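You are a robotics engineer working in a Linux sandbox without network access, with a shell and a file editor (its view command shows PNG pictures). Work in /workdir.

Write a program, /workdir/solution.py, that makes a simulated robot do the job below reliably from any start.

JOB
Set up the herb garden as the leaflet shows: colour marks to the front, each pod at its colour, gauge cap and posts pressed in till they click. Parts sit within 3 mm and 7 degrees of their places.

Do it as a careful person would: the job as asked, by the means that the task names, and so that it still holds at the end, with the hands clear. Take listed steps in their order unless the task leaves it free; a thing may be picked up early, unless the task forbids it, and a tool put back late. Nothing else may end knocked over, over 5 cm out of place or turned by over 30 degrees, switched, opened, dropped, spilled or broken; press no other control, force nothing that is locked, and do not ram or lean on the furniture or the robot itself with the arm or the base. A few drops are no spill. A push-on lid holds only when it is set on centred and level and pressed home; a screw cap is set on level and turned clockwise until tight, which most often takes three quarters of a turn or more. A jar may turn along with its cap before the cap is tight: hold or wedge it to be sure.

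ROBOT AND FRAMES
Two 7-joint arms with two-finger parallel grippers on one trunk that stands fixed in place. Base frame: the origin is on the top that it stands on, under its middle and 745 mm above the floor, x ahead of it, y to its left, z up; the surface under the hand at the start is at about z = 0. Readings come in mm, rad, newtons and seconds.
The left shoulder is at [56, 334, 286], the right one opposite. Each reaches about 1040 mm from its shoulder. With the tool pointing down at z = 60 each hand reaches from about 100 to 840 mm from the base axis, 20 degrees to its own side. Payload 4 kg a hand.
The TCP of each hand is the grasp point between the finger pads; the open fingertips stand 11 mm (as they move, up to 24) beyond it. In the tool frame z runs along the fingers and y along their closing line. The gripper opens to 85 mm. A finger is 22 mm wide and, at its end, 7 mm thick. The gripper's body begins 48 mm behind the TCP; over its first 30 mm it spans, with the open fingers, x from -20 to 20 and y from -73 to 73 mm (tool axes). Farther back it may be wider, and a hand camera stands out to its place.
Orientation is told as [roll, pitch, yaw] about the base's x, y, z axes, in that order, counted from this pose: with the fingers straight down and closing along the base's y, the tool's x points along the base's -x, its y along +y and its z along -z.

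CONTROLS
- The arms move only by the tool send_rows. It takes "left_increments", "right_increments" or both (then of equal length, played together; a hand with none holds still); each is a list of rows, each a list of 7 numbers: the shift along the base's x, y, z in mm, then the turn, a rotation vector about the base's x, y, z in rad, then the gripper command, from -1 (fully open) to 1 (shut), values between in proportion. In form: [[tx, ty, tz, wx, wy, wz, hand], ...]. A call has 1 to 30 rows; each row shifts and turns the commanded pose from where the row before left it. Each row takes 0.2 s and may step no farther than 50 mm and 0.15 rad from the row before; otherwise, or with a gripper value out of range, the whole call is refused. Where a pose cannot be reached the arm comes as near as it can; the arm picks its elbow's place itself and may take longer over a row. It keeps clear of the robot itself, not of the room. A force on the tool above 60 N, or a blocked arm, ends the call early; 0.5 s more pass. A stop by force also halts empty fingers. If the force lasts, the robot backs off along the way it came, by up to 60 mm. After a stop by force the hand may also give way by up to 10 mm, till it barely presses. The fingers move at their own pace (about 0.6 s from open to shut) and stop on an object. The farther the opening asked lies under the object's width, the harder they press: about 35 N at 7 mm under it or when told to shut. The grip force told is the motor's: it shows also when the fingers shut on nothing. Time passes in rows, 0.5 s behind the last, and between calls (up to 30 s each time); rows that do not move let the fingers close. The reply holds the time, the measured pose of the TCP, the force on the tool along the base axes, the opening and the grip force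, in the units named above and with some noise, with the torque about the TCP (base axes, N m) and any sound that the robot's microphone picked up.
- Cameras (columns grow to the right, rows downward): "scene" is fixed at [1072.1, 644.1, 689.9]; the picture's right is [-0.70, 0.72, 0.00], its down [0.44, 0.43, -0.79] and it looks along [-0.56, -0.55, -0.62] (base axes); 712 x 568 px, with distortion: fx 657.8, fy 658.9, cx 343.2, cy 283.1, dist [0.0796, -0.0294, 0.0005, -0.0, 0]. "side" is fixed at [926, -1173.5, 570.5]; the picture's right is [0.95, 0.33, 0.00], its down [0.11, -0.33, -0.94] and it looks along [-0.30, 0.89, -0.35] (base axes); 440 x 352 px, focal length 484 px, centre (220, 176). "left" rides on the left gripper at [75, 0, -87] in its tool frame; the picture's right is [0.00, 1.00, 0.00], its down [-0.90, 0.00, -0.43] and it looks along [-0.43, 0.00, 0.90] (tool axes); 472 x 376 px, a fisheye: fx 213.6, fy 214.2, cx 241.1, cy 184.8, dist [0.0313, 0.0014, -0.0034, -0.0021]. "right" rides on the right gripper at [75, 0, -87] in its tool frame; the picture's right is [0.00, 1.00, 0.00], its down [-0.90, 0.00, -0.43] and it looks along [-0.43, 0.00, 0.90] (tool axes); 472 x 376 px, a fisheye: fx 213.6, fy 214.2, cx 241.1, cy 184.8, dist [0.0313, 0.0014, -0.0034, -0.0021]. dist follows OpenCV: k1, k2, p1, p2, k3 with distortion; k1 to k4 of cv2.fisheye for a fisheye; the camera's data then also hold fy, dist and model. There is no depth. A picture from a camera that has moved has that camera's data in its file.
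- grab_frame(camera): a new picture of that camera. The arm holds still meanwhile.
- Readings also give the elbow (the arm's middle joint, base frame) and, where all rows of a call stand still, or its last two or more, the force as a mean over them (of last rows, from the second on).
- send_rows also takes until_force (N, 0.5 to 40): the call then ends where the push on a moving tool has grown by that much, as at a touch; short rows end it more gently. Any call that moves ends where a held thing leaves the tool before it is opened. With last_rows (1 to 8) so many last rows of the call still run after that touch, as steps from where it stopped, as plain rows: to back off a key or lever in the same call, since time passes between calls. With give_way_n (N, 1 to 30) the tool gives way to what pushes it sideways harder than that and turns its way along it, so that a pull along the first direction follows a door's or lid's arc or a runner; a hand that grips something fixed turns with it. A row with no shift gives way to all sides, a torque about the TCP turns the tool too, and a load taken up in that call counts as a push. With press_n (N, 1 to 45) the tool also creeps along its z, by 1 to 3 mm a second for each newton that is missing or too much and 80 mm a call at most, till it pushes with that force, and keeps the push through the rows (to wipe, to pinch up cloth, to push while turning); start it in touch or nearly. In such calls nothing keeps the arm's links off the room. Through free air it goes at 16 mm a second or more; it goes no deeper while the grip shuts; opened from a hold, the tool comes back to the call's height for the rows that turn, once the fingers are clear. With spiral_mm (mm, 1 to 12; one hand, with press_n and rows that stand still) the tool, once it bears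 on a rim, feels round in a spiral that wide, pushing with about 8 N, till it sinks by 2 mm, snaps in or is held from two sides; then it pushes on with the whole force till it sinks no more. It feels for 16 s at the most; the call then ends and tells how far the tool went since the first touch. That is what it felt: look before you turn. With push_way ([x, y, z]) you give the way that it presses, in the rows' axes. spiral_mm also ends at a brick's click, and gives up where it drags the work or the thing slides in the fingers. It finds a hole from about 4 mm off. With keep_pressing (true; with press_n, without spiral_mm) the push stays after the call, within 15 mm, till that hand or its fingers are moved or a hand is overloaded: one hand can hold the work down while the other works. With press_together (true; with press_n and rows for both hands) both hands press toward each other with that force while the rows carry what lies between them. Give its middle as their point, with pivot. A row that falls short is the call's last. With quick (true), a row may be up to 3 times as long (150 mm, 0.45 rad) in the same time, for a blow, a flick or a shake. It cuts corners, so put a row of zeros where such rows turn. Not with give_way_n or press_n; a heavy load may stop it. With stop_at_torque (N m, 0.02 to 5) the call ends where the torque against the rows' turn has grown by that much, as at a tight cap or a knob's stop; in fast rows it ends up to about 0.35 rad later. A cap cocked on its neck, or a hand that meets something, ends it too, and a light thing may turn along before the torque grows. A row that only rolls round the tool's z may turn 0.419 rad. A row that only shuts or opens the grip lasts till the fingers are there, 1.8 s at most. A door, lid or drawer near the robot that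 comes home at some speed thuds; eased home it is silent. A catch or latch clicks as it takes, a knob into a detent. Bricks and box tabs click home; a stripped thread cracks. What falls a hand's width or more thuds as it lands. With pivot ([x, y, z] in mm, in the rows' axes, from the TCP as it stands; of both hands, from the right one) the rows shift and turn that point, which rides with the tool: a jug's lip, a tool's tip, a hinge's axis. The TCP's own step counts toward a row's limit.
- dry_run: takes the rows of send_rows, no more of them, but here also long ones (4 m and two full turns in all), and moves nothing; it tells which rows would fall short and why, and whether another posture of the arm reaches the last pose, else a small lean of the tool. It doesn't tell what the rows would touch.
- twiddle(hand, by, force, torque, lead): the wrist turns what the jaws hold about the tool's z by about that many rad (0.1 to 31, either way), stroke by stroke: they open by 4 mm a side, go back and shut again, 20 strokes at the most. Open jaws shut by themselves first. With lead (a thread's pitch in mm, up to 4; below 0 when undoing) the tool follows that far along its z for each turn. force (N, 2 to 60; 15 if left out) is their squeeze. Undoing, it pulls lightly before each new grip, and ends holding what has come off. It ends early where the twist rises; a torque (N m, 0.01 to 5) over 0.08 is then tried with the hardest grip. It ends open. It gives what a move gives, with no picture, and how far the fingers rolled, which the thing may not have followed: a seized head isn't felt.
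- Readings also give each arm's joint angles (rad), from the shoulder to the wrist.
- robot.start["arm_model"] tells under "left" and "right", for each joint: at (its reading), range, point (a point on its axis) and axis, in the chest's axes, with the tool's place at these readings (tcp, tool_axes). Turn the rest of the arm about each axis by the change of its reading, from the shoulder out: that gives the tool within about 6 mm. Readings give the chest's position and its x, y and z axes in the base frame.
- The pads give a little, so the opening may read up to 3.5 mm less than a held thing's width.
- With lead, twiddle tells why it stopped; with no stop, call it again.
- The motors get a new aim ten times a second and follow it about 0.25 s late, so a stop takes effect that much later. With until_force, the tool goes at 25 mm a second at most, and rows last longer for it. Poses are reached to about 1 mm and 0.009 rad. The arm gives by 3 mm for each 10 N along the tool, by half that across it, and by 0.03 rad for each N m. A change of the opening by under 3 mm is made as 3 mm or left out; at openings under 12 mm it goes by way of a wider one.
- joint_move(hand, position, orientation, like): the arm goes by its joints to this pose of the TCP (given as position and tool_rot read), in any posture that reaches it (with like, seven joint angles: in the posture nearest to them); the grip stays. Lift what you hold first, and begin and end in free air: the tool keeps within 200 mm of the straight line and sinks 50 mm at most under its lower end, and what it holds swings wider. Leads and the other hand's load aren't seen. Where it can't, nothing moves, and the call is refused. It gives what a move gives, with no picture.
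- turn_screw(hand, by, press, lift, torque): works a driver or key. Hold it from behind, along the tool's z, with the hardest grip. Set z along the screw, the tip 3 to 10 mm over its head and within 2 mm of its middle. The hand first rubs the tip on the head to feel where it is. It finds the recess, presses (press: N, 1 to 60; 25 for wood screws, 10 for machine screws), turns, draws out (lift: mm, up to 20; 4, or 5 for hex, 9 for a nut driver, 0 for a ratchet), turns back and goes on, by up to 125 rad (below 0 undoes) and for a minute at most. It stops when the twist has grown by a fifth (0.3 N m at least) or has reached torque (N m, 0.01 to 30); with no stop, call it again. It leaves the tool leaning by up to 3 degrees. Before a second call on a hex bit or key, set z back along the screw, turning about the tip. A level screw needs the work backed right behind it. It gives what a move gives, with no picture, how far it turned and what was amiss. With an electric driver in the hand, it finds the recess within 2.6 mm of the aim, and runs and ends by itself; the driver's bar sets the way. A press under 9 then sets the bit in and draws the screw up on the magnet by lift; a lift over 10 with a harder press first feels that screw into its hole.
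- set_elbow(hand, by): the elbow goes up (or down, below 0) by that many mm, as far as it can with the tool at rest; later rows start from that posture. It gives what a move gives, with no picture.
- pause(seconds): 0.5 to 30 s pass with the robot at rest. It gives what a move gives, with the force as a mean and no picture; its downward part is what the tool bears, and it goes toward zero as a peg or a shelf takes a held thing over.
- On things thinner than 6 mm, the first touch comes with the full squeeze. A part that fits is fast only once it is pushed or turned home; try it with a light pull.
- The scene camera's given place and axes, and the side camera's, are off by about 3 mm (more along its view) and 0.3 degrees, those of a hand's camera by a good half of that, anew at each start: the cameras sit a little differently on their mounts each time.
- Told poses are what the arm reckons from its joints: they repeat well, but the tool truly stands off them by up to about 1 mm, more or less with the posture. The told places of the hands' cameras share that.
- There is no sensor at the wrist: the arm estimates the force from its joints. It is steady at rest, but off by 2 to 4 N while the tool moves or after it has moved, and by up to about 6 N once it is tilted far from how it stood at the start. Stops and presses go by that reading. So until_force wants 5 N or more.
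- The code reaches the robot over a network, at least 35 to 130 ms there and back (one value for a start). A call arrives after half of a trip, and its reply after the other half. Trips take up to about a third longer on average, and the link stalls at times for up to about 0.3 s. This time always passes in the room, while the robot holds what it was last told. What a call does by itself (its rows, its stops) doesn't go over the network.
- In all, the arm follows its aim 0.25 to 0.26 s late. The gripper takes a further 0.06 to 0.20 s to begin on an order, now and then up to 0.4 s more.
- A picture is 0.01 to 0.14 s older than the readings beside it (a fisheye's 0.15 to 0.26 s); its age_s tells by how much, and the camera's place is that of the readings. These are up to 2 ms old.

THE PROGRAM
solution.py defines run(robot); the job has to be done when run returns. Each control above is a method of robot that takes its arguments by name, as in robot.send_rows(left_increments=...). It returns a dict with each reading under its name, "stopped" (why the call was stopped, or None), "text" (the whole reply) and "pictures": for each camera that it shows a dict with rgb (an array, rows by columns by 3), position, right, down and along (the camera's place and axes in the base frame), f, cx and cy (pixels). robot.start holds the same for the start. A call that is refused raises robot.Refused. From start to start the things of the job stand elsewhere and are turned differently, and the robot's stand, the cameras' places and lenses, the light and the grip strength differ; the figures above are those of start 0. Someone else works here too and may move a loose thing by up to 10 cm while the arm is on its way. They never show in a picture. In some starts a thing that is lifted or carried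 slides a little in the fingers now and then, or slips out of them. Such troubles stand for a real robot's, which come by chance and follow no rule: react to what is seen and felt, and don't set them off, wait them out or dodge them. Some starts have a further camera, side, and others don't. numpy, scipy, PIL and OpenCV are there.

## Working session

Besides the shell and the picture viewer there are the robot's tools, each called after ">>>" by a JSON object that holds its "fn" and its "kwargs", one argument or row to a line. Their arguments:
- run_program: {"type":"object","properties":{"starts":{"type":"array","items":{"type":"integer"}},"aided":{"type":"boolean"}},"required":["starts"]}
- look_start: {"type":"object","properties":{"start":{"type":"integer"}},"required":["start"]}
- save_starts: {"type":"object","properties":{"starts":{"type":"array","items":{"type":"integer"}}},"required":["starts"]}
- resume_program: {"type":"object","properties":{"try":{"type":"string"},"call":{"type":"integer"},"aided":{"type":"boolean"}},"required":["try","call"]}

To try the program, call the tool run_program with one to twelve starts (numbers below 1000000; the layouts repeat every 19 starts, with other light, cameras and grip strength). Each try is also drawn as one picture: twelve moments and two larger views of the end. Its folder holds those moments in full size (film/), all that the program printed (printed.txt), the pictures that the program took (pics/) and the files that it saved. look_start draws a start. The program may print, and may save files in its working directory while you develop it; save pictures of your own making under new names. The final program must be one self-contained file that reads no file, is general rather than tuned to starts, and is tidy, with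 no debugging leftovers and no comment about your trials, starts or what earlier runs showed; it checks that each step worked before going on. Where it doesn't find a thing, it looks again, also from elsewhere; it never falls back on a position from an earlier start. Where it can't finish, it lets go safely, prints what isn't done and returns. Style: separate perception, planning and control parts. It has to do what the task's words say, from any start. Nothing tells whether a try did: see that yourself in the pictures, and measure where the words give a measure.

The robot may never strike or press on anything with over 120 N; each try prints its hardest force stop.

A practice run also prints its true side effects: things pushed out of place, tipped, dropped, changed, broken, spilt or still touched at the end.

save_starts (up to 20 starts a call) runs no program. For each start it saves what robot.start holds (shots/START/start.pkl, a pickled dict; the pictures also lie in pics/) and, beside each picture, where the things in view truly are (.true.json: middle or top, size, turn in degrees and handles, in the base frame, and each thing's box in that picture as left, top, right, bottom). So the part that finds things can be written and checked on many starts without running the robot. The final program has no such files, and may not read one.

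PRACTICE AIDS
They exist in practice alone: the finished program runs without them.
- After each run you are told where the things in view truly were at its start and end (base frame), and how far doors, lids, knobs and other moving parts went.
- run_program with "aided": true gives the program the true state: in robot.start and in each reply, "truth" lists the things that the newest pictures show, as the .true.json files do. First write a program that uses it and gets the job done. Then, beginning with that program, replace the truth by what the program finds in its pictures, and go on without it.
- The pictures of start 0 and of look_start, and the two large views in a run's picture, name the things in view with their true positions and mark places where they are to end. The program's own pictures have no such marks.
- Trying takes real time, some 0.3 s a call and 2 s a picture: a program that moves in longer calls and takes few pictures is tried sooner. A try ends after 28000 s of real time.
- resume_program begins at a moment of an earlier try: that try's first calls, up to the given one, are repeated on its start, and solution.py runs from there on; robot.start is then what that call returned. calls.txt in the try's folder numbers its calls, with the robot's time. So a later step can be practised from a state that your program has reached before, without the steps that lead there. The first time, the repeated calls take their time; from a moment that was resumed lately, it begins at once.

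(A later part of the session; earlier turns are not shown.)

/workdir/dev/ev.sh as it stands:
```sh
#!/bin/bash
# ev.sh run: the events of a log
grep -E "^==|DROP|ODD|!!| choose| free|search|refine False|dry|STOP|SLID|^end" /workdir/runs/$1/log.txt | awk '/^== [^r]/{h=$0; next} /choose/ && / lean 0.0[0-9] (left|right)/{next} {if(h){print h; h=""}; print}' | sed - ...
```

>>> {"fn": "run_program", "kwargs": {
  "starts": [47,48,49,50,51,52,53,54,55,56,57,58],
  "aided": true
}}

```text
start 47: the program ran to its end; ended at 766 s after 618 calls; force stops 0; side effects: none; picture: runs/019_start47/film.png
truly, at the start (base frame, mm): herb garden tank middle [553.0, 65.0, 35.0], turned 23.0 degrees; planting deck middle [510.0, -264.0, 24.0], turned -179.0 degrees; level float middle [393.0, 441.0, 51.0], turned 87.0 degrees; pod basket middle [646.0, 353.0, 27.0], turned 87.0 degrees; basil pod middle [522.0, 434.0, 31.0], turned 87.0 degrees; pod dome middle [654.0, 503.0, 26.0], turned 87.0 degrees; pod basket middle [582.0, 356.0, 27.0], turned 87.0 degrees; chive pod middle [650.0, 428.0, 31.0], turned 87.0 degrees; pod dome middle [590.0, 506.0, 26.0], turned 87.0 degrees; pod basket middle [518.0, 359.0, 27.0], turned 87.0 degrees; dill pod middle [458.0, 438.0, 31.0], turned 87.0 degrees; pod dome middle [526.0, 509.0, 26.0], turned 87.0 degrees; pod basket middle [454.0, 363.0, 27.0], turned 87.0 degrees; chilli pod middle [586.0, 431.0, 31.0], turned 87.0 degrees; pod dome middle [448.0, 509.0, 26.0], turned 1.0 degrees; grow lamp middle [537.0, -148.0, 28.0], turned -179.0 degrees
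truly, at the end (base frame, mm): herb garden tank middle [554.0, 60.0, 35.0], turned 22.0 degrees; planting deck middle [554.0, 61.0, 74.0], turned 22.0 degrees; level float middle [553.0, 60.0, 53.0], turned 34.0 degrees; pod basket middle [458.0, 22.0, 61.0], turned 50.0 degrees; basil pod middle [459.0, 22.0, 68.0], turned 64.0 degrees; pod dome middle [459.0, 22.0, 92.0], turned 75.0 degrees; pod basket middle [511.0, 43.0, 61.0], turned 84.0 degrees; chive pod middle [511.0, 42.0, 68.0], turned 84.0 degrees; pod dome middle [511.0, 43.0, 92.0], turned 48.0 degrees; pod basket middle [597.0, 77.0, 61.0], turned 81.0 degrees; dill pod middle [598.0, 77.0, 68.0], turned 51.0 degrees; pod dome middle [597.0, 77.0, 92.0], turned 60.0 degrees; pod basket middle [651.0, 99.0, 61.0], turned 63.0 degrees; chilli pod middle [650.0, 98.0, 68.0], turned 48.0 degrees; pod dome middle [651.0, 99.0, 92.0], turned -97.0 degrees; grow lamp middle [554.0, 60.0, 225.0], turned -158.0 degrees
t395.2 Setback: the dome is not where it was.
t549.0 Setback: the post is not where it was.
t581.7 Setback: the left arm was stopped on its way.
t645.6 Setback: the post is not where it was.
t765.6 The herb garden is set up.

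start 48: the program ran to its end; ended at 536 s after 454 calls; force stops 0; side effects: none; picture: runs/019_start48/film.png
truly, at the start (base frame, mm): herb garden tank middle [529.0, 28.0, 35.0], turned -7.0 degrees; planting deck middle [504.0, -347.0, 24.0], turned -174.0 degrees; level float middle [402.0, 353.0, 51.0], turned 93.0 degrees; pod basket middle [663.0, 293.0, 27.0], turned 93.0 degrees; basil pod middle [531.0, 361.0, 31.0], turned 93.0 degrees; pod dome middle [654.0, 443.0, 26.0], turned 93.0 degrees; pod basket middle [599.0, 289.0, 27.0], turned 93.0 degrees; chive pod middle [659.0, 368.0, 31.0], turned 93.0 degrees; pod dome middle [590.0, 439.0, 26.0], turned 93.0 degrees; pod basket middle [535.0, 286.0, 27.0], turned 93.0 degrees; dill pod middle [467.0, 357.0, 31.0], turned 93.0 degrees; pod dome middle [527.0, 435.0, 26.0], turned 93.0 degrees; pod basket middle [471.0, 282.0, 27.0], turned 93.0 degrees; chilli pod middle [595.0, 364.0, 31.0], turned 93.0 degrees; pod dome middle [463.0, 432.0, 26.0], turned 93.0 degrees; grow lamp middle [520.0, -229.0, 28.0], turned -174.0 degrees
truly, at the end (base frame, mm): herb garden tank middle [529.0, 21.0, 35.0], turned -7.0 degrees; planting deck middle [529.0, 21.0, 74.0], turned -7.0 degrees; level float middle [528.0, 21.0, 53.0], turned 57.0 degrees; pod basket middle [425.0, 34.0, 61.0], turned 57.0 degrees; basil pod middle [424.0, 34.0, 68.0], turned 57.0 degrees; pod dome middle [425.0, 34.0, 92.0], turned 40.0 degrees; pod basket middle [576.0, 17.0, 61.0], turned -6.0 degrees; chive pod middle [481.0, 26.0, 68.0], turned 56.0 degrees; pod dome middle [482.0, 26.0, 92.0], turned 56.0 degrees; pod basket middle [482.0, 26.0, 61.0], turned 56.0 degrees; dill pod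 middle [575.0, 17.0, 68.0], turned 55.0 degrees; pod dome middle [576.0, 17.0, 92.0], turned 61.0 degrees; pod basket middle [633.0, 10.0, 61.0], turned 116.0 degrees; chilli pod middle [632.0, 11.0, 68.0], turned 56.0 degrees; pod dome middle [633.0, 10.0, 92.0], turned 26.0 degrees; grow lamp middle [530.0, 21.0, 225.0], turned 173.0 degrees
t203.5 Setback: the basket is not where it was.
t536.4 The herb garden is set up.

start 49: the program ran to its end; ended at 564 s after 473 calls; force stops 0; side effects: none; picture: runs/019_start49/film.png
truly, at the start (base frame, mm): herb garden tank middle [520.0, -17.0, 35.0], turned -147.0 degrees; planting deck middle [501.0, -366.0, 24.0], turned -178.0 degrees; level float middle [392.0, 327.0, 51.0], turned 93.0 degrees; pod basket middle [653.0, 267.0, 27.0], turned 93.0 degrees; basil pod middle [521.0, 335.0, 31.0], turned 93.0 degrees; pod dome middle [644.0, 417.0, 26.0], turned 93.0 degrees; pod basket middle [589.0, 263.0, 27.0], turned 93.0 degrees; chive pod middle [648.0, 342.0, 31.0], turned 93.0 degrees; pod dome middle [580.0, 413.0, 26.0], turned 93.0 degrees; pod basket middle [525.0, 260.0, 27.0], turned 93.0 degrees; dill pod middle [457.0, 331.0, 31.0], turned 93.0 degrees; pod dome middle [516.0, 410.0, 26.0], turned 93.0 degrees; pod basket middle [461.0, 256.0, 27.0], turned 93.0 degrees; chilli pod middle [584.0, 338.0, 31.0], turned 93.0 degrees; pod dome middle [452.0, 406.0, 26.0], turned 93.0 degrees; grow lamp middle [524.0, -249.0, 28.0], turned -178.0 degrees
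truly, at the end (base frame, mm): herb garden tank middle [520.0, -17.0, 35.0], turned -147.0 degrees; planting deck middle [521.0, -17.0, 74.0], turned -147.0 degrees; level float middle [521.0, -17.0, 53.0], turned 51.0 degrees; pod basket middle [608.0, 39.0, 61.0], turned 65.0 degrees; basil pod middle [607.0, 40.0, 68.0], turned 80.0 degrees; pod dome middle [608.0, 39.0, 92.0], turned 81.0 degrees; pod basket middle [560.0, 8.0, 61.0], turned 96.0 degrees; chive pod middle [560.0, 9.0, 68.0], turned 81.0 degrees; pod dome middle [560.0, 8.0, 92.0], turned 96.0 degrees; pod basket middle [481.0, -42.0, 61.0], turned 96.0 degrees; dill pod middle [482.0, -42.0, 68.0], turned 51.0 degrees; pod dome middle [481.0, -42.0, 92.0], turned 96.0 degrees; pod basket middle [434.0, -74.0, 61.0], turned 66.0 degrees; chilli pod middle [433.0, -74.0, 68.0], turned 51.0 degrees; pod dome middle [434.0, -74.0, 92.0], turned 40.0 degrees; grow lamp middle [520.0, -17.0, 225.0], turned -147.0 degrees
t405.7 Setback: the dome is not where it was.
t564.1 The herb garden is set up.

start 50: the program ran to its end; ended at 551 s after 439 calls; force stops 0; side effects: none; picture: runs/019_start50/film.png
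truly, at the start (base frame, mm): herb garden tank middle [527.0, -27.0, 35.0], turned 144.0 degrees; planting deck middle [467.0, -398.0, 24.0], turned 178.0 degrees; level float middle [389.0, 323.0, 51.0], turned 94.0 degrees; pod basket middle [650.0, 265.0, 27.0], turned 94.0 degrees; basil pod middle [518.0, 331.0, 31.0], turned 94.0 degrees; pod dome middle [640.0, 414.0, 26.0], turned 94.0 degrees; pod basket middle [587.0, 261.0, 27.0], turned 94.0 degrees; chive pod middle [645.0, 340.0, 31.0], turned 94.0 degrees; pod dome middle [577.0, 410.0, 26.0], turned 94.0 degrees; pod basket middle [523.0, 256.0, 27.0], turned 94.0 degrees; dill pod middle [454.0, 327.0, 31.0], turned 94.0 degrees; pod dome middle [513.0, 406.0, 26.0], turned 94.0 degrees; pod basket middle [459.0, 252.0, 27.0], turned 94.0 degrees; chilli pod middle [582.0, 335.0, 31.0], turned 94.0 degrees; pod dome middle [449.0, 402.0, 26.0], turned 94.0 degrees; grow lamp middle [500.0, -284.0, 28.0], turned 178.0 degrees
truly, at the end (base frame, mm): herb garden tank middle [524.0, -28.0, 35.0], turned 145.0 degrees; planting deck middle [524.0, -27.0, 74.0], turned 145.0 degrees; level float middle [524.0, -27.0, 53.0], turned 66.0 degrees; pod basket middle [609.0, -88.0, 61.0], turned 72.0 degrees; basil pod middle [608.0, -88.0, 68.0], turned 72.0 degrees; pod dome middle [609.0, -88.0, 92.0], turned 48.0 degrees; pod basket middle [562.0, -54.0, 61.0], turned 59.0 degrees; chive pod middle [562.0, -55.0, 68.0], turned 59.0 degrees; pod dome middle [562.0, -54.0, 92.0], turned 42.0 degrees; pod basket middle [486.0, 1.0, 61.0], turned 61.0 degrees; dill pod middle [485.0, 0.0, 68.0], turned 60.0 degrees; pod dome middle [485.0, 1.0, 92.0], turned 39.0 degrees; pod basket middle [440.0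, 33.0, 61.0], turned 87.0 degrees; chilli pod middle [440.0, 32.0, 68.0], turned 58.0 degrees; pod dome middle [440.0, 33.0, 92.0], turned 104.0 degrees; grow lamp middle [525.0, -28.0, 225.0], turned 145.0 degrees
t550.9 The herb garden is set up.

start 51: the program ran to its end; ended at 567 s after 464 calls; force stops 0; side effects: none; picture: runs/019_start51/film.png
truly, at the start (base frame, mm): herb garden tank middle [535.0, -106.0, 35.0], turned 84.0 degrees; planting deck middle [483.0, -500.0, 24.0], turned -177.0 degrees; level float middle [388.0, 245.0, 51.0], turned 90.0 degrees; pod basket middle [645.0, 170.0, 27.0], turned 90.0 degrees; basil pod middle [517.0, 245.0, 31.0], turned 90.0 degrees; pod dome middle [645.0, 320.0, 26.0], turned 90.0 degrees; pod basket middle [581.0, 170.0, 27.0], turned 90.0 degrees; chive pod middle [645.0, 245.0, 31.0], turned 90.0 degrees; pod dome middle [581.0, 320.0, 26.0], turned 90.0 degrees; pod basket middle [517.0, 170.0, 27.0], turned 90.0 degrees; dill pod middle [453.0, 245.0, 31.0], turned 90.0 degrees; pod dome middle [517.0, 320.0, 26.0], turned 90.0 degrees; pod basket middle [439.0, 148.0, 27.0], turned 11.0 degrees; chilli pod middle [581.0, 245.0, 31.0], turned 90.0 degrees; pod dome middle [444.0, 301.0, 26.0], turned 102.0 degrees; grow lamp middle [407.0, -392.0, 28.0], turned -3.0 degrees
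truly, at the end (base frame, mm): herb garden tank middle [532.0, -106.0, 35.0], turned 82.0 degrees; planting deck middle [533.0, -106.0, 74.0], turned 82.0 degrees; level float middle [533.0, -107.0, 53.0], turned 52.0 degrees; pod basket middle [547.0, -3.0, 61.0], turned 68.0 degrees; basil pod middle [519.0, -208.0, 68.0], turned 53.0 degrees; pod dome middle [520.0, -208.0, 92.0], turned 33.0 degrees; pod basket middle [539.0, -58.0, 61.0], turned 97.0 degrees; chive pod middle [528.0, -152.0, 68.0], turned 28.0 degrees; pod dome middle [527.0, -151.0, 93.0], turned 27.0 degrees; pod basket middle [520.0, -208.0, 61.0], turned 53.0 degrees; dill pod middle [538.0, -59.0, 68.0], turned 67.0 degrees; pod dome middle [539.0, -58.0, 92.0], turned 6.0 degrees; pod basket middle [527.0, -151.0, 61.0], turned -6.0 degrees; chilli pod middle [546.0, -2.0, 68.0], turned 67.0 degrees; pod dome middle [547.0, -3.0, 92.0], turned 78.0 degrees; grow lamp middle [532.0, -106.0, 225.0], turned 82.0 degrees
t200.1 Setback: the basket is not where it was.
t566.6 The herb garden is set up.

start 52: the program ran to its end; ended at 519 s after 459 calls; force stops 0; side effects: none; picture: runs/019_start52/film.png
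truly, at the start (base frame, mm): herb garden tank middle [526.0, -20.0, 35.0], turned 12.0 degrees; planting deck middle [482.0, -393.0, 24.0], turned 179.0 degrees; level float middle [400.0, 342.0, 51.0], turned 86.0 degrees; pod basket middle [651.0, 250.0, 27.0], turned 86.0 degrees; basil pod middle [528.0, 333.0, 31.0], turned 86.0 degrees; pod dome middle [661.0, 400.0, 26.0], turned 86.0 degrees; pod basket middle [587.0, 254.0, 27.0], turned 86.0 degrees; chive pod middle [656.0, 325.0, 31.0], turned 86.0 degrees; pod dome middle [597.0, 404.0, 26.0], turned 86.0 degrees; pod basket middle [523.0, 259.0, 27.0], turned 86.0 degrees; dill pod middle [464.0, 338.0, 31.0], turned 86.0 degrees; pod dome middle [533.0, 408.0, 26.0], turned 86.0 degrees; pod basket middle [452.0, 272.0, 27.0], turned -179.0 degrees; chilli pod middle [592.0, 329.0, 31.0], turned 86.0 degrees; pod dome middle [466.0, 433.0, 26.0], turned -171.0 degrees; grow lamp middle [512.0, -278.0, 28.0], turned 179.0 degrees
truly, at the end (base frame, mm): herb garden tank middle [526.0, -18.0, 35.0], turned 11.0 degrees; planting deck middle [527.0, -19.0, 74.0], turned 12.0 degrees; level float middle [527.0, -18.0, 53.0], turned 52.0 degrees; pod basket middle [425.0, -40.0, 61.0], turned 50.0 degrees; basil pod middle [424.0, -40.0, 68.0], turned 50.0 degrees; pod dome middle [425.0, -40.0, 92.0], turned 69.0 degrees; pod basket middle [481.0, -27.0, 61.0], turned 98.0 degrees; chive pod middle [481.0, -27.0, 68.0], turned 68.0 degrees; pod dome middle [481.0, -27.0, 92.0], turned 83.0 degrees; pod basket middle [573.0, -9.0, 61.0], turned 38.0 degrees; dill pod middle [573.0, -8.0, 68.0], turned 38.0 degrees; pod dome middle [573.0, -10.0, 92.0], turned 83.0 degrees; pod basket middle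 [628.0, 2.0, 61.0], turned 146.0 degrees; chilli pod middle [629.0, 3.0, 68.0], turned 51.0 degrees; pod dome middle [628.0, 2.0, 92.0], turned 146.0 degrees; grow lamp middle [526.0, -18.0, 225.0], turned -169.0 degrees
t150.5 Setback: the basket is not where it was.
t518.6 The herb garden is set up.

start 53: the program ran to its end; ended at 185 s after 178 calls; force stops 0; side effects: none; picture: runs/019_start53/film.png
truly, at the start (base frame, mm): herb garden tank middle [552.0, 26.0, 35.0], turned 94.0 degrees; planting deck middle [479.0, -385.0, 24.0], turned -179.0 degrees; level float middle [393.0, 339.0, 51.0], turned 91.0 degrees; pod basket middle [651.0, 266.0, 27.0], turned 91.0 degrees; basil pod middle [522.0, 340.0, 31.0], turned 91.0 degrees; pod dome middle [650.0, 416.0, 26.0], turned 91.0 degrees; pod basket middle [587.0, 266.0, 27.0], turned 91.0 degrees; chive pod middle [650.0, 341.0, 31.0], turned 91.0 degrees; pod dome middle [586.0, 416.0, 26.0], turned 91.0 degrees; pod basket middle [523.0, 265.0, 27.0], turned 91.0 degrees; dill pod middle [458.0, 339.0, 31.0], turned 91.0 degrees; pod dome middle [522.0, 415.0, 26.0], turned 91.0 degrees; pod basket middle [459.0, 264.0, 27.0], turned 91.0 degrees; chilli pod middle [586.0, 341.0, 31.0], turned 91.0 degrees; pod dome middle [458.0, 414.0, 26.0], turned 91.0 degrees; grow lamp middle [505.0, -270.0, 28.0], turned -179.0 degrees
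truly, at the end (base frame, mm): herb garden tank middle [552.0, 26.0, 35.0], turned 94.0 degrees; planting deck middle [479.0, -385.0, 24.0], turned -179.0 degrees; level float middle [393.0, 339.0, 51.0], turned 91.0 degrees; pod basket middle [651.0, 266.0, 27.0], turned 91.0 degrees; basil pod middle [522.0, 340.0, 31.0], turned 91.0 degrees; pod dome middle [650.0, 416.0, 26.0], turned 91.0 degrees; pod basket middle [587.0, 266.0, 27.0], turned 91.0 degrees; chive pod middle [650.0, 341.0, 31.0], turned 91.0 degrees; pod dome middle [586.0, 416.0, 26.0], turned 91.0 degrees; pod basket middle [523.0, 265.0, 27.0], turned 91.0 degrees; dill pod middle [458.0, 339.0, 31.0], turned 91.0 degrees; pod dome middle [522.0, 415.0, 26.0], turned 91.0 degrees; pod basket middle [459.0, 264.0, 27.0], turned 91.0 degrees; chilli pod middle [586.0, 341.0, 31.0], turned 91.0 degrees; pod dome middle [458.0, 414.0, 26.0], turned 91.0 degrees; grow lamp middle [505.0, -270.0, 28.0], turned -179.0 degrees
t17.3 Setback: the left arm has no clear way.
t52.1 Setback: the left arm has no clear way.
t84.8 Setback: the left arm has no clear way.
t116.8 Setback: the left arm has no clear way.
t149.1 Setback: the left arm has no clear way.
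t180.9 Setback: the left arm has no clear way.
t184.8 Not done: everything.

start 54: the program ran to its end; ended at 676 s after 519 calls; force stops 0; side effects: none; picture: runs/019_start54/film.png
truly, at the start (base frame, mm): herb garden tank middle [370.0, -380.0, 35.0], turned 135.0 degrees; planting deck middle [88.0, -629.0, 24.0], turned 134.0 degrees; level float middle [523.0, -25.0, 51.0], turned 47.0 degrees; pod basket middle [660.0, -255.0, 27.0], turned 47.0 degrees; basil pod middle [617.0, -113.0, 31.0], turned 47.0 degrees; pod dome middle [762.0, -146.0, 26.0], turned 47.0 degrees; pod basket middle [613.0, -212.0, 27.0], turned 47.0 degrees; chive pod middle [711.0, -200.0, 31.0], turned 47.0 degrees; pod dome middle [715.0, -102.0, 26.0], turned 47.0 degrees; pod basket middle [578.0, -156.0, 27.0], turned -64.0 degrees; dill pod middle [570.0, -70.0, 31.0], turned 47.0 degrees; pod dome middle [668.0, -58.0, 26.0], turned 47.0 degrees; pod basket middle [519.0, -124.0, 27.0], turned 47.0 degrees; chilli pod middle [664.0, -157.0, 31.0], turned 47.0 degrees; pod dome middle [622.0, -15.0, 26.0], turned 47.0 degrees; grow lamp middle [190.0, -569.0, 28.0], turned 134.0 degrees
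truly, at the end (base frame, mm): herb garden tank middle [364.0, -378.0, 35.0], turned 135.0 degrees; planting deck middle [364.0, -378.0, 74.0], turned 135.0 degrees; level float middle [365.0, -378.0, 53.0], turned 2.0 degrees; pod basket middle [397.0, -412.0, 61.0], turned 3.0 degrees; basil pod middle [437.0, -451.0, 68.0], turned 16.0 degrees; pod dome middle [292.0, -305.0, 92.0], turned 153.0 degrees; pod basket middle [437.0, -452.0, 61.0], turned 17.0 degrees; chive pod middle [397.0, -411.0, 68.0], turned 17.0 degrees; pod dome middle [332.0, -345.0, 92.0], turned 32.0 degrees; pod basket middle [332.0, -345.0, 61.0], turned -125.0 degrees; dill pod middle [331.0, -344.0, 68.0], turned 15.0 degrees; pod dome middle [438.0, -452.0, 92.0], turned 17.0 degrees; pod basket middle [292.0, -305.0, 61.0], turned 18.0 degrees; chilli pod middle [292.0, -304.0, 68.0], turned 77.0 degrees; pod dome middle [397.0, -412.0, 92.0], turned -13.0 degrees; grow lamp middle [364.0, -378.0, 225.0], turned 135.0 degrees
t131.4 Setback: the deck does not go in.
t577.2 Setback: the post is not where it was.
t676.0 The herb garden is set up.

start 55: the program ran to its end; ended at 288 s after 197 calls; force stops 0; side effects: none; picture: runs/019_start55/film.png
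truly, at the start (base frame, mm): herb garden tank middle [493.0, -17.0, 35.0], turned 49.0 degrees; planting deck middle [481.0, -386.0, 24.0], turned 178.0 degrees; level float middle [393.0, 329.0, 51.0], turned 96.0 degrees; pod basket middle [656.0, 279.0, 27.0], turned 96.0 degrees; basil pod middle [522.0, 341.0, 31.0], turned 96.0 degrees; pod dome middle [642.0, 428.0, 26.0], turned 96.0 degrees; pod basket middle [592.0, 273.0, 27.0], turned 96.0 degrees; chive pod middle [649.0, 354.0, 31.0], turned 96.0 degrees; pod dome middle [578.0, 422.0, 26.0], turned 96.0 degrees; pod basket middle [529.0, 267.0, 27.0], turned 96.0 degrees; dill pod middle [458.0, 335.0, 31.0], turned 96.0 degrees; pod dome middle [514.0, 416.0, 26.0], turned 96.0 degrees; pod basket middle [465.0, 260.0, 27.0], turned 96.0 degrees; chilli pod middle [585.0, 347.0, 31.0], turned 96.0 degrees; pod dome middle [451.0, 410.0, 26.0], turned 96.0 degrees; grow lamp middle [536.0, -247.0, 28.0], turned 5.0 degrees
truly, at the end (base frame, mm): herb garden tank middle [493.0, -17.0, 35.0], turned 49.0 degrees; planting deck middle [481.0, -386.0, 24.0], turned 178.0 degrees; level float middle [393.0, 329.0, 51.0], turned 96.0 degrees; pod basket middle [656.0, 279.0, 27.0], turned 96.0 degrees; basil pod middle [522.0, 341.0, 31.0], turned 96.0 degrees; pod dome middle [642.0, 428.0, 26.0], turned 96.0 degrees; pod basket middle [592.0, 273.0, 27.0], turned 96.0 degrees; chive pod middle [649.0, 354.0, 31.0], turned 96.0 degrees; pod dome middle [578.0, 422.0, 26.0], turned 96.0 degrees; pod basket middle [529.0, 267.0, 27.0], turned 96.0 degrees; dill pod middle [458.0, 335.0, 31.0], turned 96.0 degrees; pod dome middle [514.0, 416.0, 26.0], turned 96.0 degrees; pod basket middle [465.0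, 260.0, 27.0], turned 96.0 degrees; chilli pod middle [585.0, 347.0, 31.0], turned 96.0 degrees; pod dome middle [451.0, 410.0, 26.0], turned 96.0 degrees; grow lamp middle [536.0, -247.0, 28.0], turned 5.0 degrees
t27.5 Setback: the left arm has no clear way.
t76.1 Setback: the left arm has no clear way.
t129.1 Setback: the left arm has no clear way.
t181.9 Setback: the left arm has no clear way.
t234.4 Setback: the left arm has no clear way.
t287.0 Setback: the left arm has no clear way.
t287.0 Not done: everything.

start 56: the program ran to its end; ended at 563 s after 453 calls; force stops 0; side effects: none; picture: runs/019_start56/film.png
truly, at the start (base frame, mm): herb garden tank middle [524.0, -35.0, 35.0], turned -161.0 degrees; planting deck middle [488.0, -337.0, 24.0], turned 178.0 degrees; level float middle [397.0, 350.0, 51.0], turned 85.0 degrees; pod basket middle [647.0, 253.0, 27.0], turned 85.0 degrees; basil pod middle [526.0, 339.0, 31.0], turned 85.0 degrees; pod dome middle [659.0, 403.0, 26.0], turned 85.0 degrees; pod basket middle [583.0, 259.0, 27.0], turned 85.0 degrees; chive pod middle [653.0, 328.0, 31.0], turned 85.0 degrees; pod dome middle [596.0, 408.0, 26.0], turned 85.0 degrees; pod basket middle [519.0, 264.0, 27.0], turned 85.0 degrees; dill pod middle [462.0, 344.0, 31.0], turned 85.0 degrees; pod dome middle [532.0, 413.0, 26.0], turned 85.0 degrees; pod basket middle [451.0, 252.0, 27.0], turned 93.0 degrees; chilli pod middle [589.0, 333.0, 31.0], turned 85.0 degrees; pod dome middle [468.0, 419.0, 26.0], turned 85.0 degrees; grow lamp middle [521.0, -223.0, 28.0], turned 178.0 degrees
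truly, at the end (base frame, mm): herb garden tank middle [524.0, -35.0, 35.0], turned -161.0 degrees; planting deck middle [524.0, -34.0, 74.0], turned -161.0 degrees; level float middle [525.0, -35.0, 53.0], turned 45.0 degrees; pod basket middle [623.0, 0.0, 61.0], turned 54.0 degrees; basil pod middle [623.0, 0.0, 68.0], turned 58.0 degrees; pod dome middle [623.0, 0.0, 92.0], turned 75.0 degrees; pod basket middle [568.0, -19.0, 61.0], turned 74.0 degrees; chive pod middle [569.0, -20.0, 68.0], turned 74.0 degrees; pod dome middle [568.0, -19.0, 92.0], turned 90.0 degrees; pod basket middle [480.0, -50.0, 61.0], turned 60.0 degrees; dill pod middle [480.0, -50.0, 68.0], turned 30.0 degrees; pod dome middle [480.0, -50.0, 92.0], turned 89.0 degrees; pod basket middle [426.0, -69.0, 61.0], turned 66.0 degrees; chilli pod middle [426.0, -69.0, 68.0], turned 44.0 degrees; pod dome middle [426.0, -69.0, 92.0], turned 62.0 degrees; grow lamp middle [524.0, -35.0, 225.0], turned -161.0 degrees
t75.2 Setback: the deck slipped out of the fingers.
t563.2 The herb garden is set up.

start 57: the program ran to its end; ended at 587 s after 460 calls; force stops 0; side effects: none; picture: runs/019_start57/film.png
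truly, at the start (base frame, mm): herb garden tank middle [532.0, -9.0, 35.0], turned -165.0 degrees; planting deck middle [510.0, -363.0, 24.0], turned -176.0 degrees; level float middle [391.0, 339.0, 51.0], turned 93.0 degrees; pod basket middle [651.0, 279.0, 27.0], turned 93.0 degrees; basil pod middle [519.0, 346.0, 31.0], turned 93.0 degrees; pod dome middle [643.0, 428.0, 26.0], turned 93.0 degrees; pod basket middle [588.0, 275.0, 27.0], turned 93.0 degrees; chive pod middle [647.0, 353.0, 31.0], turned 93.0 degrees; pod dome middle [579.0, 425.0, 26.0], turned 93.0 degrees; pod basket middle [524.0, 271.0, 27.0], turned 93.0 degrees; dill pod middle [455.0, 342.0, 31.0], turned 93.0 degrees; pod dome middle [515.0, 421.0, 26.0], turned 93.0 degrees; pod basket middle [460.0, 267.0, 27.0], turned 93.0 degrees; chilli pod middle [583.0, 350.0, 31.0], turned 93.0 degrees; pod dome middle [451.0, 417.0, 26.0], turned 93.0 degrees; grow lamp middle [529.0, -246.0, 28.0], turned -176.0 degrees
truly, at the end (base frame, mm): herb garden tank middle [530.0, -12.0, 35.0], turned -166.0 degrees; planting deck middle [530.0, -12.0, 74.0], turned -166.0 degrees; level float middle [530.0, -12.0, 53.0], turned 62.0 degrees; pod basket middle [485.0, -23.0, 61.0], turned 61.0 degrees; basil pod middle [631.0, 14.0, 68.0], turned 62.0 degrees; pod dome middle [631.0, 13.0, 92.0], turned 60.0 degrees; pod basket middle [576.0, -1.0, 61.0], turned 77.0 degrees; chive pod middle [576.0, -1.0, 68.0], turned 67.0 degrees; pod dome middle [576.0, -1.0, 92.0], turned 77.0 degrees; pod basket middle [631.0, 13.0, 61.0], turned 74.0 degrees; dill pod middle [484.0, -24.0, 68.0], turned 46.0 degrees; pod dome middle [485.0, -23.0, 92.0], turned 77.0 degrees; pod basket middle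 [430.0, -37.0, 61.0], turned 47.0 degrees; chilli pod middle [429.0, -37.0, 68.0], turned 47.0 degrees; pod dome middle [430.0, -37.0, 92.0], turned 47.0 degrees; grow lamp middle [530.0, -12.0, 225.0], turned -166.0 degrees
t487.1 Setback: the post is not where it was.
t587.2 The herb garden is set up.

start 58: the program ran to its end; ended at 555 s after 439 calls; force stops 0; side effects: none; picture: runs/019_start58/film.png
truly, at the start (base frame, mm): herb garden tank middle [461.0, -50.0, 35.0], turned 66.0 degrees; planting deck middle [419.0, -448.0, 24.0], turned -176.0 degrees; level float middle [334.0, 298.0, 51.0], turned 91.0 degrees; pod basket middle [592.0, 228.0, 27.0], turned 91.0 degrees; basil pod middle [463.0, 301.0, 31.0], turned 91.0 degrees; pod dome middle [589.0, 378.0, 26.0], turned 91.0 degrees; pod basket middle [528.0, 227.0, 27.0], turned 91.0 degrees; chive pod middle [591.0, 303.0, 31.0], turned 91.0 degrees; pod dome middle [525.0, 377.0, 26.0], turned 91.0 degrees; pod basket middle [464.0, 226.0, 27.0], turned 91.0 degrees; dill pod middle [399.0, 300.0, 31.0], turned 91.0 degrees; pod dome middle [461.0, 376.0, 26.0], turned 91.0 degrees; pod basket middle [400.0, 225.0, 27.0], turned 91.0 degrees; chilli pod middle [527.0, 302.0, 31.0], turned 91.0 degrees; pod dome middle [397.0, 375.0, 26.0], turned 91.0 degrees; grow lamp middle [440.0, -331.0, 28.0], turned -176.0 degrees
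truly, at the end (base frame, mm): herb garden tank middle [461.0, -49.0, 35.0], turned 66.0 degrees; planting deck middle [462.0, -48.0, 74.0], turned 66.0 degrees; level float middle [460.0, -48.0, 53.0], turned 52.0 degrees; pod basket middle [420.0, -143.0, 61.0], turned 53.0 degrees; basil pod middle [421.0, -144.0, 68.0], turned 22.0 degrees; pod dome middle [420.0, -143.0, 92.0], turned 7.0 degrees; pod basket middle [443.0, -91.0, 61.0], turned 11.0 degrees; chive pod middle [442.0, -91.0, 68.0], turned 9.0 degrees; pod dome middle [443.0, -91.0, 92.0], turned -9.0 degrees; pod basket middle [481.0, -5.0, 61.0], turned 7.0 degrees; dill pod middle [482.0, -5.0, 68.0], turned 52.0 degrees; pod dome middle [481.0, -5.0, 92.0], turned -9.0 degrees; pod basket middle [504.0, 46.0, 61.0], turned 47.0 degrees; chilli pod middle [503.0, 47.0, 68.0], turned 88.0 degrees; pod dome middle [504.0, 46.0, 92.0], turned 22.0 degrees; grow lamp middle [460.0, -49.0, 225.0], turned -114.0 degrees
t555.2 The herb garden is set up.
```

```bash
cd /workdir && for s in 53 55; do echo "--- $s"; head -32 runs/019_start$s/log.txt | cut -c1-260; done
```

```text
--- 53
 find_tank True [548.6  25.6   0. ] yaw 93.75 tilt [ 0. -0.]
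   #1 t10.4 r n26 d[ -16.6 -317.8   73.6] w[    0.     1. -3342.]  -> [433.7, -409.8, 366.2] F[-1.4 -0.6 -1.2] o85.3/0.0  
   dry left hand would fall short: row 3 (row 3: joint 1 at its end (1 is at the shoulder); short by 22.0 mm and 0.07 rad; another posture of the arm reaches the last pose)
   dry left hand would fall short: row 3 (row 3: joint 1 at its end (1 is at the shoulder); short by 49.0 mm and 0.14 rad; another posture of the arm reaches the last pose)
   #5 t13.2 l n9 d[  78.7 -233.9  -62.3] w[ -1.   2. 884.]  -> [537.6, 58.9, 222.4] F[-0.2  0.3 -0.1] o85.3/0.0  
  pic 1 left #6
   dry left hand would fall short: row 2, 3, 4 (row 2: joint 1 at its end (1 is at the shoulder); short by 6.0 mm and 0.279 rad; another posture of the arm reaches the last pose)
   dry left hand would fall short: row 1, 2, 3, 4 (row 1: joint 1 at its end (1 is at the shoulder); short by 4.0 mm and 0.087 rad; another posture of the arm reaches the last pose)
   #10 t17.3 l n15 d[-32.9  -5.6   0. ] w[  -0.   -0. 1700.]  -> [504.1, 53.5, 222.6] F[-1.1 -0.3  0.5] o85.3/0.1  
  pic 2 left #11
   dry left hand would fall short: row 2, 3, 4 (row 2: joint 1 at its end (1 is at the shoulder); short by 20.0 mm and 0.541 rad; another posture of the arm reaches the last pose)
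   dry left hand would fall short: row 1, 2, 3, 4 (row 1: joint 1 at its end (1 is at the shoulder); short by 5.0 mm and 0.087 rad; another posture of the arm reaches the last pose)
   dry left hand would fall short: row 2, 3, 4 (row 2: joint 1 at its end (1 is at the shoulder); short by 7.0 mm and 0.244 rad; another posture of the arm reaches the last pose)
   dry left hand would fall short: row 1, 2, 3 (row 1: joint 1 at its end (1 is at the shoulder); short by 3.0 mm and 0.052 rad; another posture of the arm reaches the last pose)
   dry left hand would fall short: row 2, 3, 4 (row 2: joint 1 at its end (1 is at the shoulder); short by 22.0 mm and 0.663 rad; another posture of the arm reaches the last pose)
   dry left hand would fall short: row 2, 3, 4 (row 2: joint 1 at its end (1 is at the shoulder); short by 23.0 mm and 0.559 rad; another posture of the arm reaches the last pose)
!! Setback: the left arm has no clear way.
== recover t17.3
 saved state 0 at call 17
   #18 t19.9 l n2 d[ 0.   0.  62.3] w[0. 0. 0.]  -> [503.7, 53.2, 284.0] F[-0.4 -0.9  0.4] o85.3/0.0  
   #19 joint_move {'hand': 'left', 'position': [458.4, 292.6, 285.0], 'orientation': [0.0, -0.002, 0.002], 'like': [2.302, -0.78, 1.459, 1.677, 0.775, 1.573, 2.253]} time_s: 29.7
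left_position: [458.8, 292.8, 285.5]
left_tool_rot: [0.0, 0.0, 0.005]
left_wrist_force: [-1.0, -0.9, 0.0]
left_moment: [0.2, -0.17, -0.1]
left_opening: 85.3
left_grip_force: 0.0
left_joint angles: [2.307, -0.794, 1.443, 1.676, 0.787, 1.588, 2.236]
left_elbow: [266.9, 541.8, 585.0]
right
 find_tank False None
   dry left hand would fall short: row 3 (row 3: joint 1 at its end (1 is at the shoulder); short by 35.0 mm and 0.175 rad; another posture of the arm reaches the last pose)
--- 55
 find_tank True [494.  -15.3  -0.5] yaw 49.06 tilt [-0.  0.]
   #2 t6.5 r n8 d[  56.6   45.3 -113.2] w[  -0.   -1. -803.]  -> [508.8, -31.6, 221.4] F[0.1 0.7 1.1] o85.3/0.0  
  pic 1 right #3
   #5 t10.3 r n15 d[-33.9   3.2   0. ] w[   -0.     0. -1700.]  -> [475.1, -28.9, 221.4] F[ 1.   1.8 -1.5] o85.3/0.0  
  pic 2 right #6
   #8 t14.1 r n15 d[ 7.6 33.2 -0. ] w[    0.     0. -1700.]  -> [483.8, 5.1, 221.1] F[-0.4  0.8 -0.4] o85.3/0.1  
  pic 3 right #9
 calib 0.99/0.99/1877 (array([ 0.8 , -0.28,  0.88]), array([-0.4,  1.3,  0.4])) tank [491.  -17.3  -0.5] yaw 49.02 tilt [0. 0.]
  pic 4 scene #10
  pic 5 side #11
   #13 t25.8 r n13 d[  -2.9 -451.2   60.5] w[ -0.   0. 802.]  -> [479.9, -446.2, 282.0] F[ 0.4  2.3 -0.4] o85.3/0.0  
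  pic 6 right #14
   #16 t27.5 r n5 d[-25.1 120.6   0. ] w[ -0.  -0. 283.]  -> [454.6, -325.3, 282.1] F[ 0.2 -0.9 -0.1] o85.3/0.0  
  pic 7 right #17
  pic 8 scene #18
 search, missing then ['green pod', 'purple pod', 'yellow pod', 'red pod', 'basket', 'dome', 'float', 'post']
   dry left hand would fall short: row 2 (row 2: joint 1 at its end (1 is at the shoulder); short by 49.0 mm and 0.087 rad; another posture of the arm reaches the last pose)
   dry left hand would fall short: row 3 (row 3: joint 1 at its end (1 is at the shoulder); short by 74.0 mm and 0.122 rad; another posture of the arm reaches the last pose)
   dry left hand would fall short: row 2 (row 2: joint 1 at its end (1 is at the shoulder); short by 24.0 mm and 0.035 rad; another posture of the arm reaches the last pose)
   dry left hand would fall short: row 2 (row 2: joint 1 at its end (1 is at the shoulder); short by 57.0 mm and 0.052 rad; another posture of the arm reaches the last pose)
   dry left hand would fall short: row 3 (row 3: joint 1 at its end (1 is at the shoulder); short by 42.0 mm and 0.122 rad; another posture of the arm reaches the last pose)
   dry left hand would fall short: row 2 (row 2: joint 1 at its end (1 is at the shoulder); short by 56.0 mm and 0.105 rad; another posture of the arm reaches the last pose)
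!! Setback: the left arm has no clear way.
== recover t27.5
 saved state 0 at call 24
 find_tank False None
   dry left hand would fall short: row 5, 6 (row 5: joint 1 at its end (1 is at the shoulder); short by 9.0 mm and 0.07 rad; another posture of the arm reaches the last pose)
   dry left hand would fall short: row 5, 6 (row 5: joint 1 at its end (1 is at the shoulder); short by 31.0 mm and 0.262 rad; another posture of the arm reaches the last pose)
   dry left hand would fall short: row 6 (row 6: joint 1 at its end (1 is at the shoulder); short by 24.0 mm and 0.227 rad; another posture of the arm reaches the last pose)
   dry left hand would fall short: row 5, 6 (row 5: joint 1 at its end (1 is at the shoulder); short by 14.0 mm and 0.122 rad; another posture of the arm reaches the last pose)
   dry left hand would fall short: row 5 (row 5: joint 1 at its end (1 is at the shoulder); short by 41.0 mm and 0.332 rad; another posture of the arm reaches the last pose)
   dry left hand would fall short: row 5, 6 (row 5: joint 1 at its end (1 is at the shoulder); short by 16.0 mm and 0.14 rad; another posture of the arm reaches the last pose)
```

```bash
cd /workdir && for s in 47 54; do echo "--- $s"; W=200 dev/ev.sh 019_start$s; done
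```

```text
--- 47
 search, missing then ['green pod', 'purple pod', 'yellow pod', 'red pod', 'basket', 'dome', 'float', 'post']
 search, missing then []
== deck 0 t68.5
      2  true held - belief, tool axes [0.6 0.1 4.3] tilt 0 vs 0.2 SLID
== basket -47.0 t215.5
      2  true held - belief, tool axes [1.7 0.6 -4.4] tilt 0 vs 0.3 SLID
== yellow pod 47.0 t322.2
== red pod 104.0 t344.6
== dome -47.0 t389.4
 ODD dome [626, 464, 26] yaw 89.0 tilt 0 true - belief [37. -42. 0.]
 refine False dome edge 0.20 [588.5 506.3 4. ] yaw -0.00 tilt [0. -0.]
!! Setback: the dome is not where it was.
== recover t395.2
 search, missing then []
== post 148.5 t545.6
 refine False post edge 0.12 [391. 366.4 4. ] yaw 0.00 tilt [0. -1.]
!! Setback: the post is not where it was.
== recover t549.0
 search, missing then []
== post 148.5 t562.1
 #453 t581.7 l n11 d[292.8 -200.7 100.3] w[-4. -5. -141.] -> [526.4, 229.9, 232.1] F[0.1 0.1 -0.4] o8.4/0.0 STOP stopped in row 5 (left hand): the held thing left the tool; the commanded pose is now t
!! Setback: the left arm was stopped on its way.
== recover t581.7
 search, missing then []
== post 148.5 t593.1
 choose 0
 free [[554, 241], [464, 241], [404, 181], [494, 151], [314, 301], [584, -59]]
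 choose 27 post [566. 232. 11.] lean 1.57 left pitch 1.6 cost 5.1 to [566. 144. 11.] lean 1.57
 choose 5 post [567. 231. 11.] lean 1.57 left pitch 0.8 cost 5.1 to [692. 116. 52.] lean 0.00
 refine False post edge 0.27 [566.2 144.2 10.2] yaw 86.89 tilt [-23. 1000.]
!! Setback: the post is not where it was.
== recover t645.6
 search, missing then []
== post 148.5 t660.3
 choose 5 post [564. 232. 13.] lean 1.56 left pitch 0.8 cost 4.9 to [691. 117. 52.] lean 0.00
 #560 t700.6 l n3 d[0. 0. 0.] w[0. 0. 0.] {'press_n': 10, 'spiral_mm': 4} -> [680.3, 99.6, 238.7] F[0.4 1.2 8.2] o18.1/22.4 STOP stopped in row 3 (left hand): it sank and bears again, or is held from 
== review t727.9
== lamp 0 t732.8
!! The herb garden is set up.
end t765.6 joints [0.95 1.4 1.2 2.23 1.32 1.74 2.86] [0.92 0.98 0.68 1.83 0.59 1.54 2.36]
--- 54
 search, missing then ['green pod', 'purple pod', 'yellow pod', 'red pod', 'basket', 'dome', 'float', 'post']
 search, missing then []
== deck 0 t55.7
 #54 t98.7 r n3 d[0. 0. 0.] w[0. 0. 0.] {'press_n': 10, 'spiral_mm': 4} -> [365.9, -377.4, 98.5] F[1.1 0. 6.2] o25.8/24.8 STOP stopped in row 3 (right hand): it sank and bears again, or is held from t
 ODD tank [368, -375, 35] yaw 136.0 tilt 0 true - belief [-3. 6. -0.]
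      2  true held - belief, tool axes [0.3 0.1 -0.7] tilt 5 vs 2.1 SLID
 #68 t120.0 r n3 d[0. 0. 0.] w[0. 0. 0.] {'press_n': 10, 'spiral_mm': 4} -> [369.9, -377.5, 98.5] F[0.3 -0. 5.6] o25.8/24.7 STOP stopped in row 3 (right hand): it sank and bears again, or is held from
!! Setback: the deck does not go in.
== recover t131.4
== deck 0 t136.1
 #100 t173.7 r n3 d[0. 0. 0.] w[0. 0. 0.] {'press_n': 10, 'spiral_mm': 4} -> [364.1, -376.6, 93.6] F[0.2 -0. 5.2] o25.8/24.5 STOP stopped in row 3 (right hand): it sank and bears again, or is held fro
== yellow pod 47.0 t378.4
== red pod 104.0 t401.6
== post 148.5 t557.0
 refine False post edge 0.29 [574.3 28.7 4. ] yaw -0.00 tilt [1. 2.]
!! Setback: the post is not where it was.
== recover t577.2
 search, missing then []
== post 148.5 t590.4
== review t633.6
== lamp 0 t643.8
!! The herb garden is set up.
end t676.0 joints [1.51 0.97 0.82 1.5 0.27 1.7 2.41] [1.68 1.2 1.27 2.36 0.48 1.63 2.38]
```

>>> {"fn": "save_starts", "kwargs": {
  "starts": [53,55,59,60,61,62,63,64,65,66,67,68,69,70,71,72,73,74,75,76]
}}

```text
shots/53: start.pkl, pics/000_scene.true.json, pics/000_right.true.json, pics/000_left.true.json, pics/000_side.true.json
shots/55: start.pkl, pics/000_scene.true.json, pics/000_right.true.json, pics/000_left.true.json, pics/000_side.true.json
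shots/59: start.pkl, pics/000_scene.true.json, pics/000_right.true.json, pics/000_left.true.json, pics/000_side.true.json
shots/60: start.pkl, pics/000_scene.true.json, pics/000_right.true.json, pics/000_left.true.json, pics/000_side.true.json
shots/61: start.pkl, pics/000_scene.true.json, pics/000_right.true.json, pics/000_left.true.json, pics/000_side.true.json
shots/62: start.pkl, pics/000_scene.true.json, pics/000_right.true.json, pics/000_left.true.json, pics/000_side.true.json
shots/63: start.pkl, pics/000_scene.true.json, pics/000_right.true.json, pics/000_left.true.json, pics/000_side.true.json
shots/64: start.pkl, pics/000_scene.true.json, pics/000_right.true.json, pics/000_left.true.json, pics/000_side.true.json
shots/65: start.pkl, pics/000_scene.true.json, pics/000_right.true.json, pics/000_left.true.json, pics/000_side.true.json
shots/66: start.pkl, pics/000_scene.true.json, pics/000_right.true.json, pics/000_left.true.json, pics/000_side.true.json
shots/67: start.pkl, pics/000_scene.true.json, pics/000_right.true.json, pics/000_left.true.json, pics/000_side.true.json
shots/68: start.pkl, pics/000_scene.true.json, pics/000_right.true.json, pics/000_left.true.json, pics/000_side.true.json
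shots/69: start.pkl, pics/000_scene.true.json, pics/000_right.true.json, pics/000_left.true.json, pics/000_side.true.json
shots/70: start.pkl, pics/000_scene.true.json, pics/000_right.true.json, pics/000_left.true.json, pics/000_side.true.json
shots/71: start.pkl, pics/000_scene.true.json, pics/000_right.true.json, pics/000_left.true.json, pics/000_side.true.json
shots/72: start.pkl, pics/000_scene.true.json, pics/000_right.true.json, pics/000_left.true.json, pics/000_side.true.json
shots/73: start.pkl, pics/000_scene.true.json, pics/000_right.true.json, pics/000_left.true.json, pics/000_side.true.json
shots/74: start.pkl, pics/000_scene.true.json, pics/000_right.true.json, pics/000_left.true.json, pics/000_side.true.json
shots/75: start.pkl, pics/000_scene.true.json, pics/000_right.true.json, pics/000_left.true.json, pics/000_side.true.json
shots/76: start.pkl, pics/000_scene.true.json, pics/000_right.true.json, pics/000_left.true.json, pics/000_side.true.json
```

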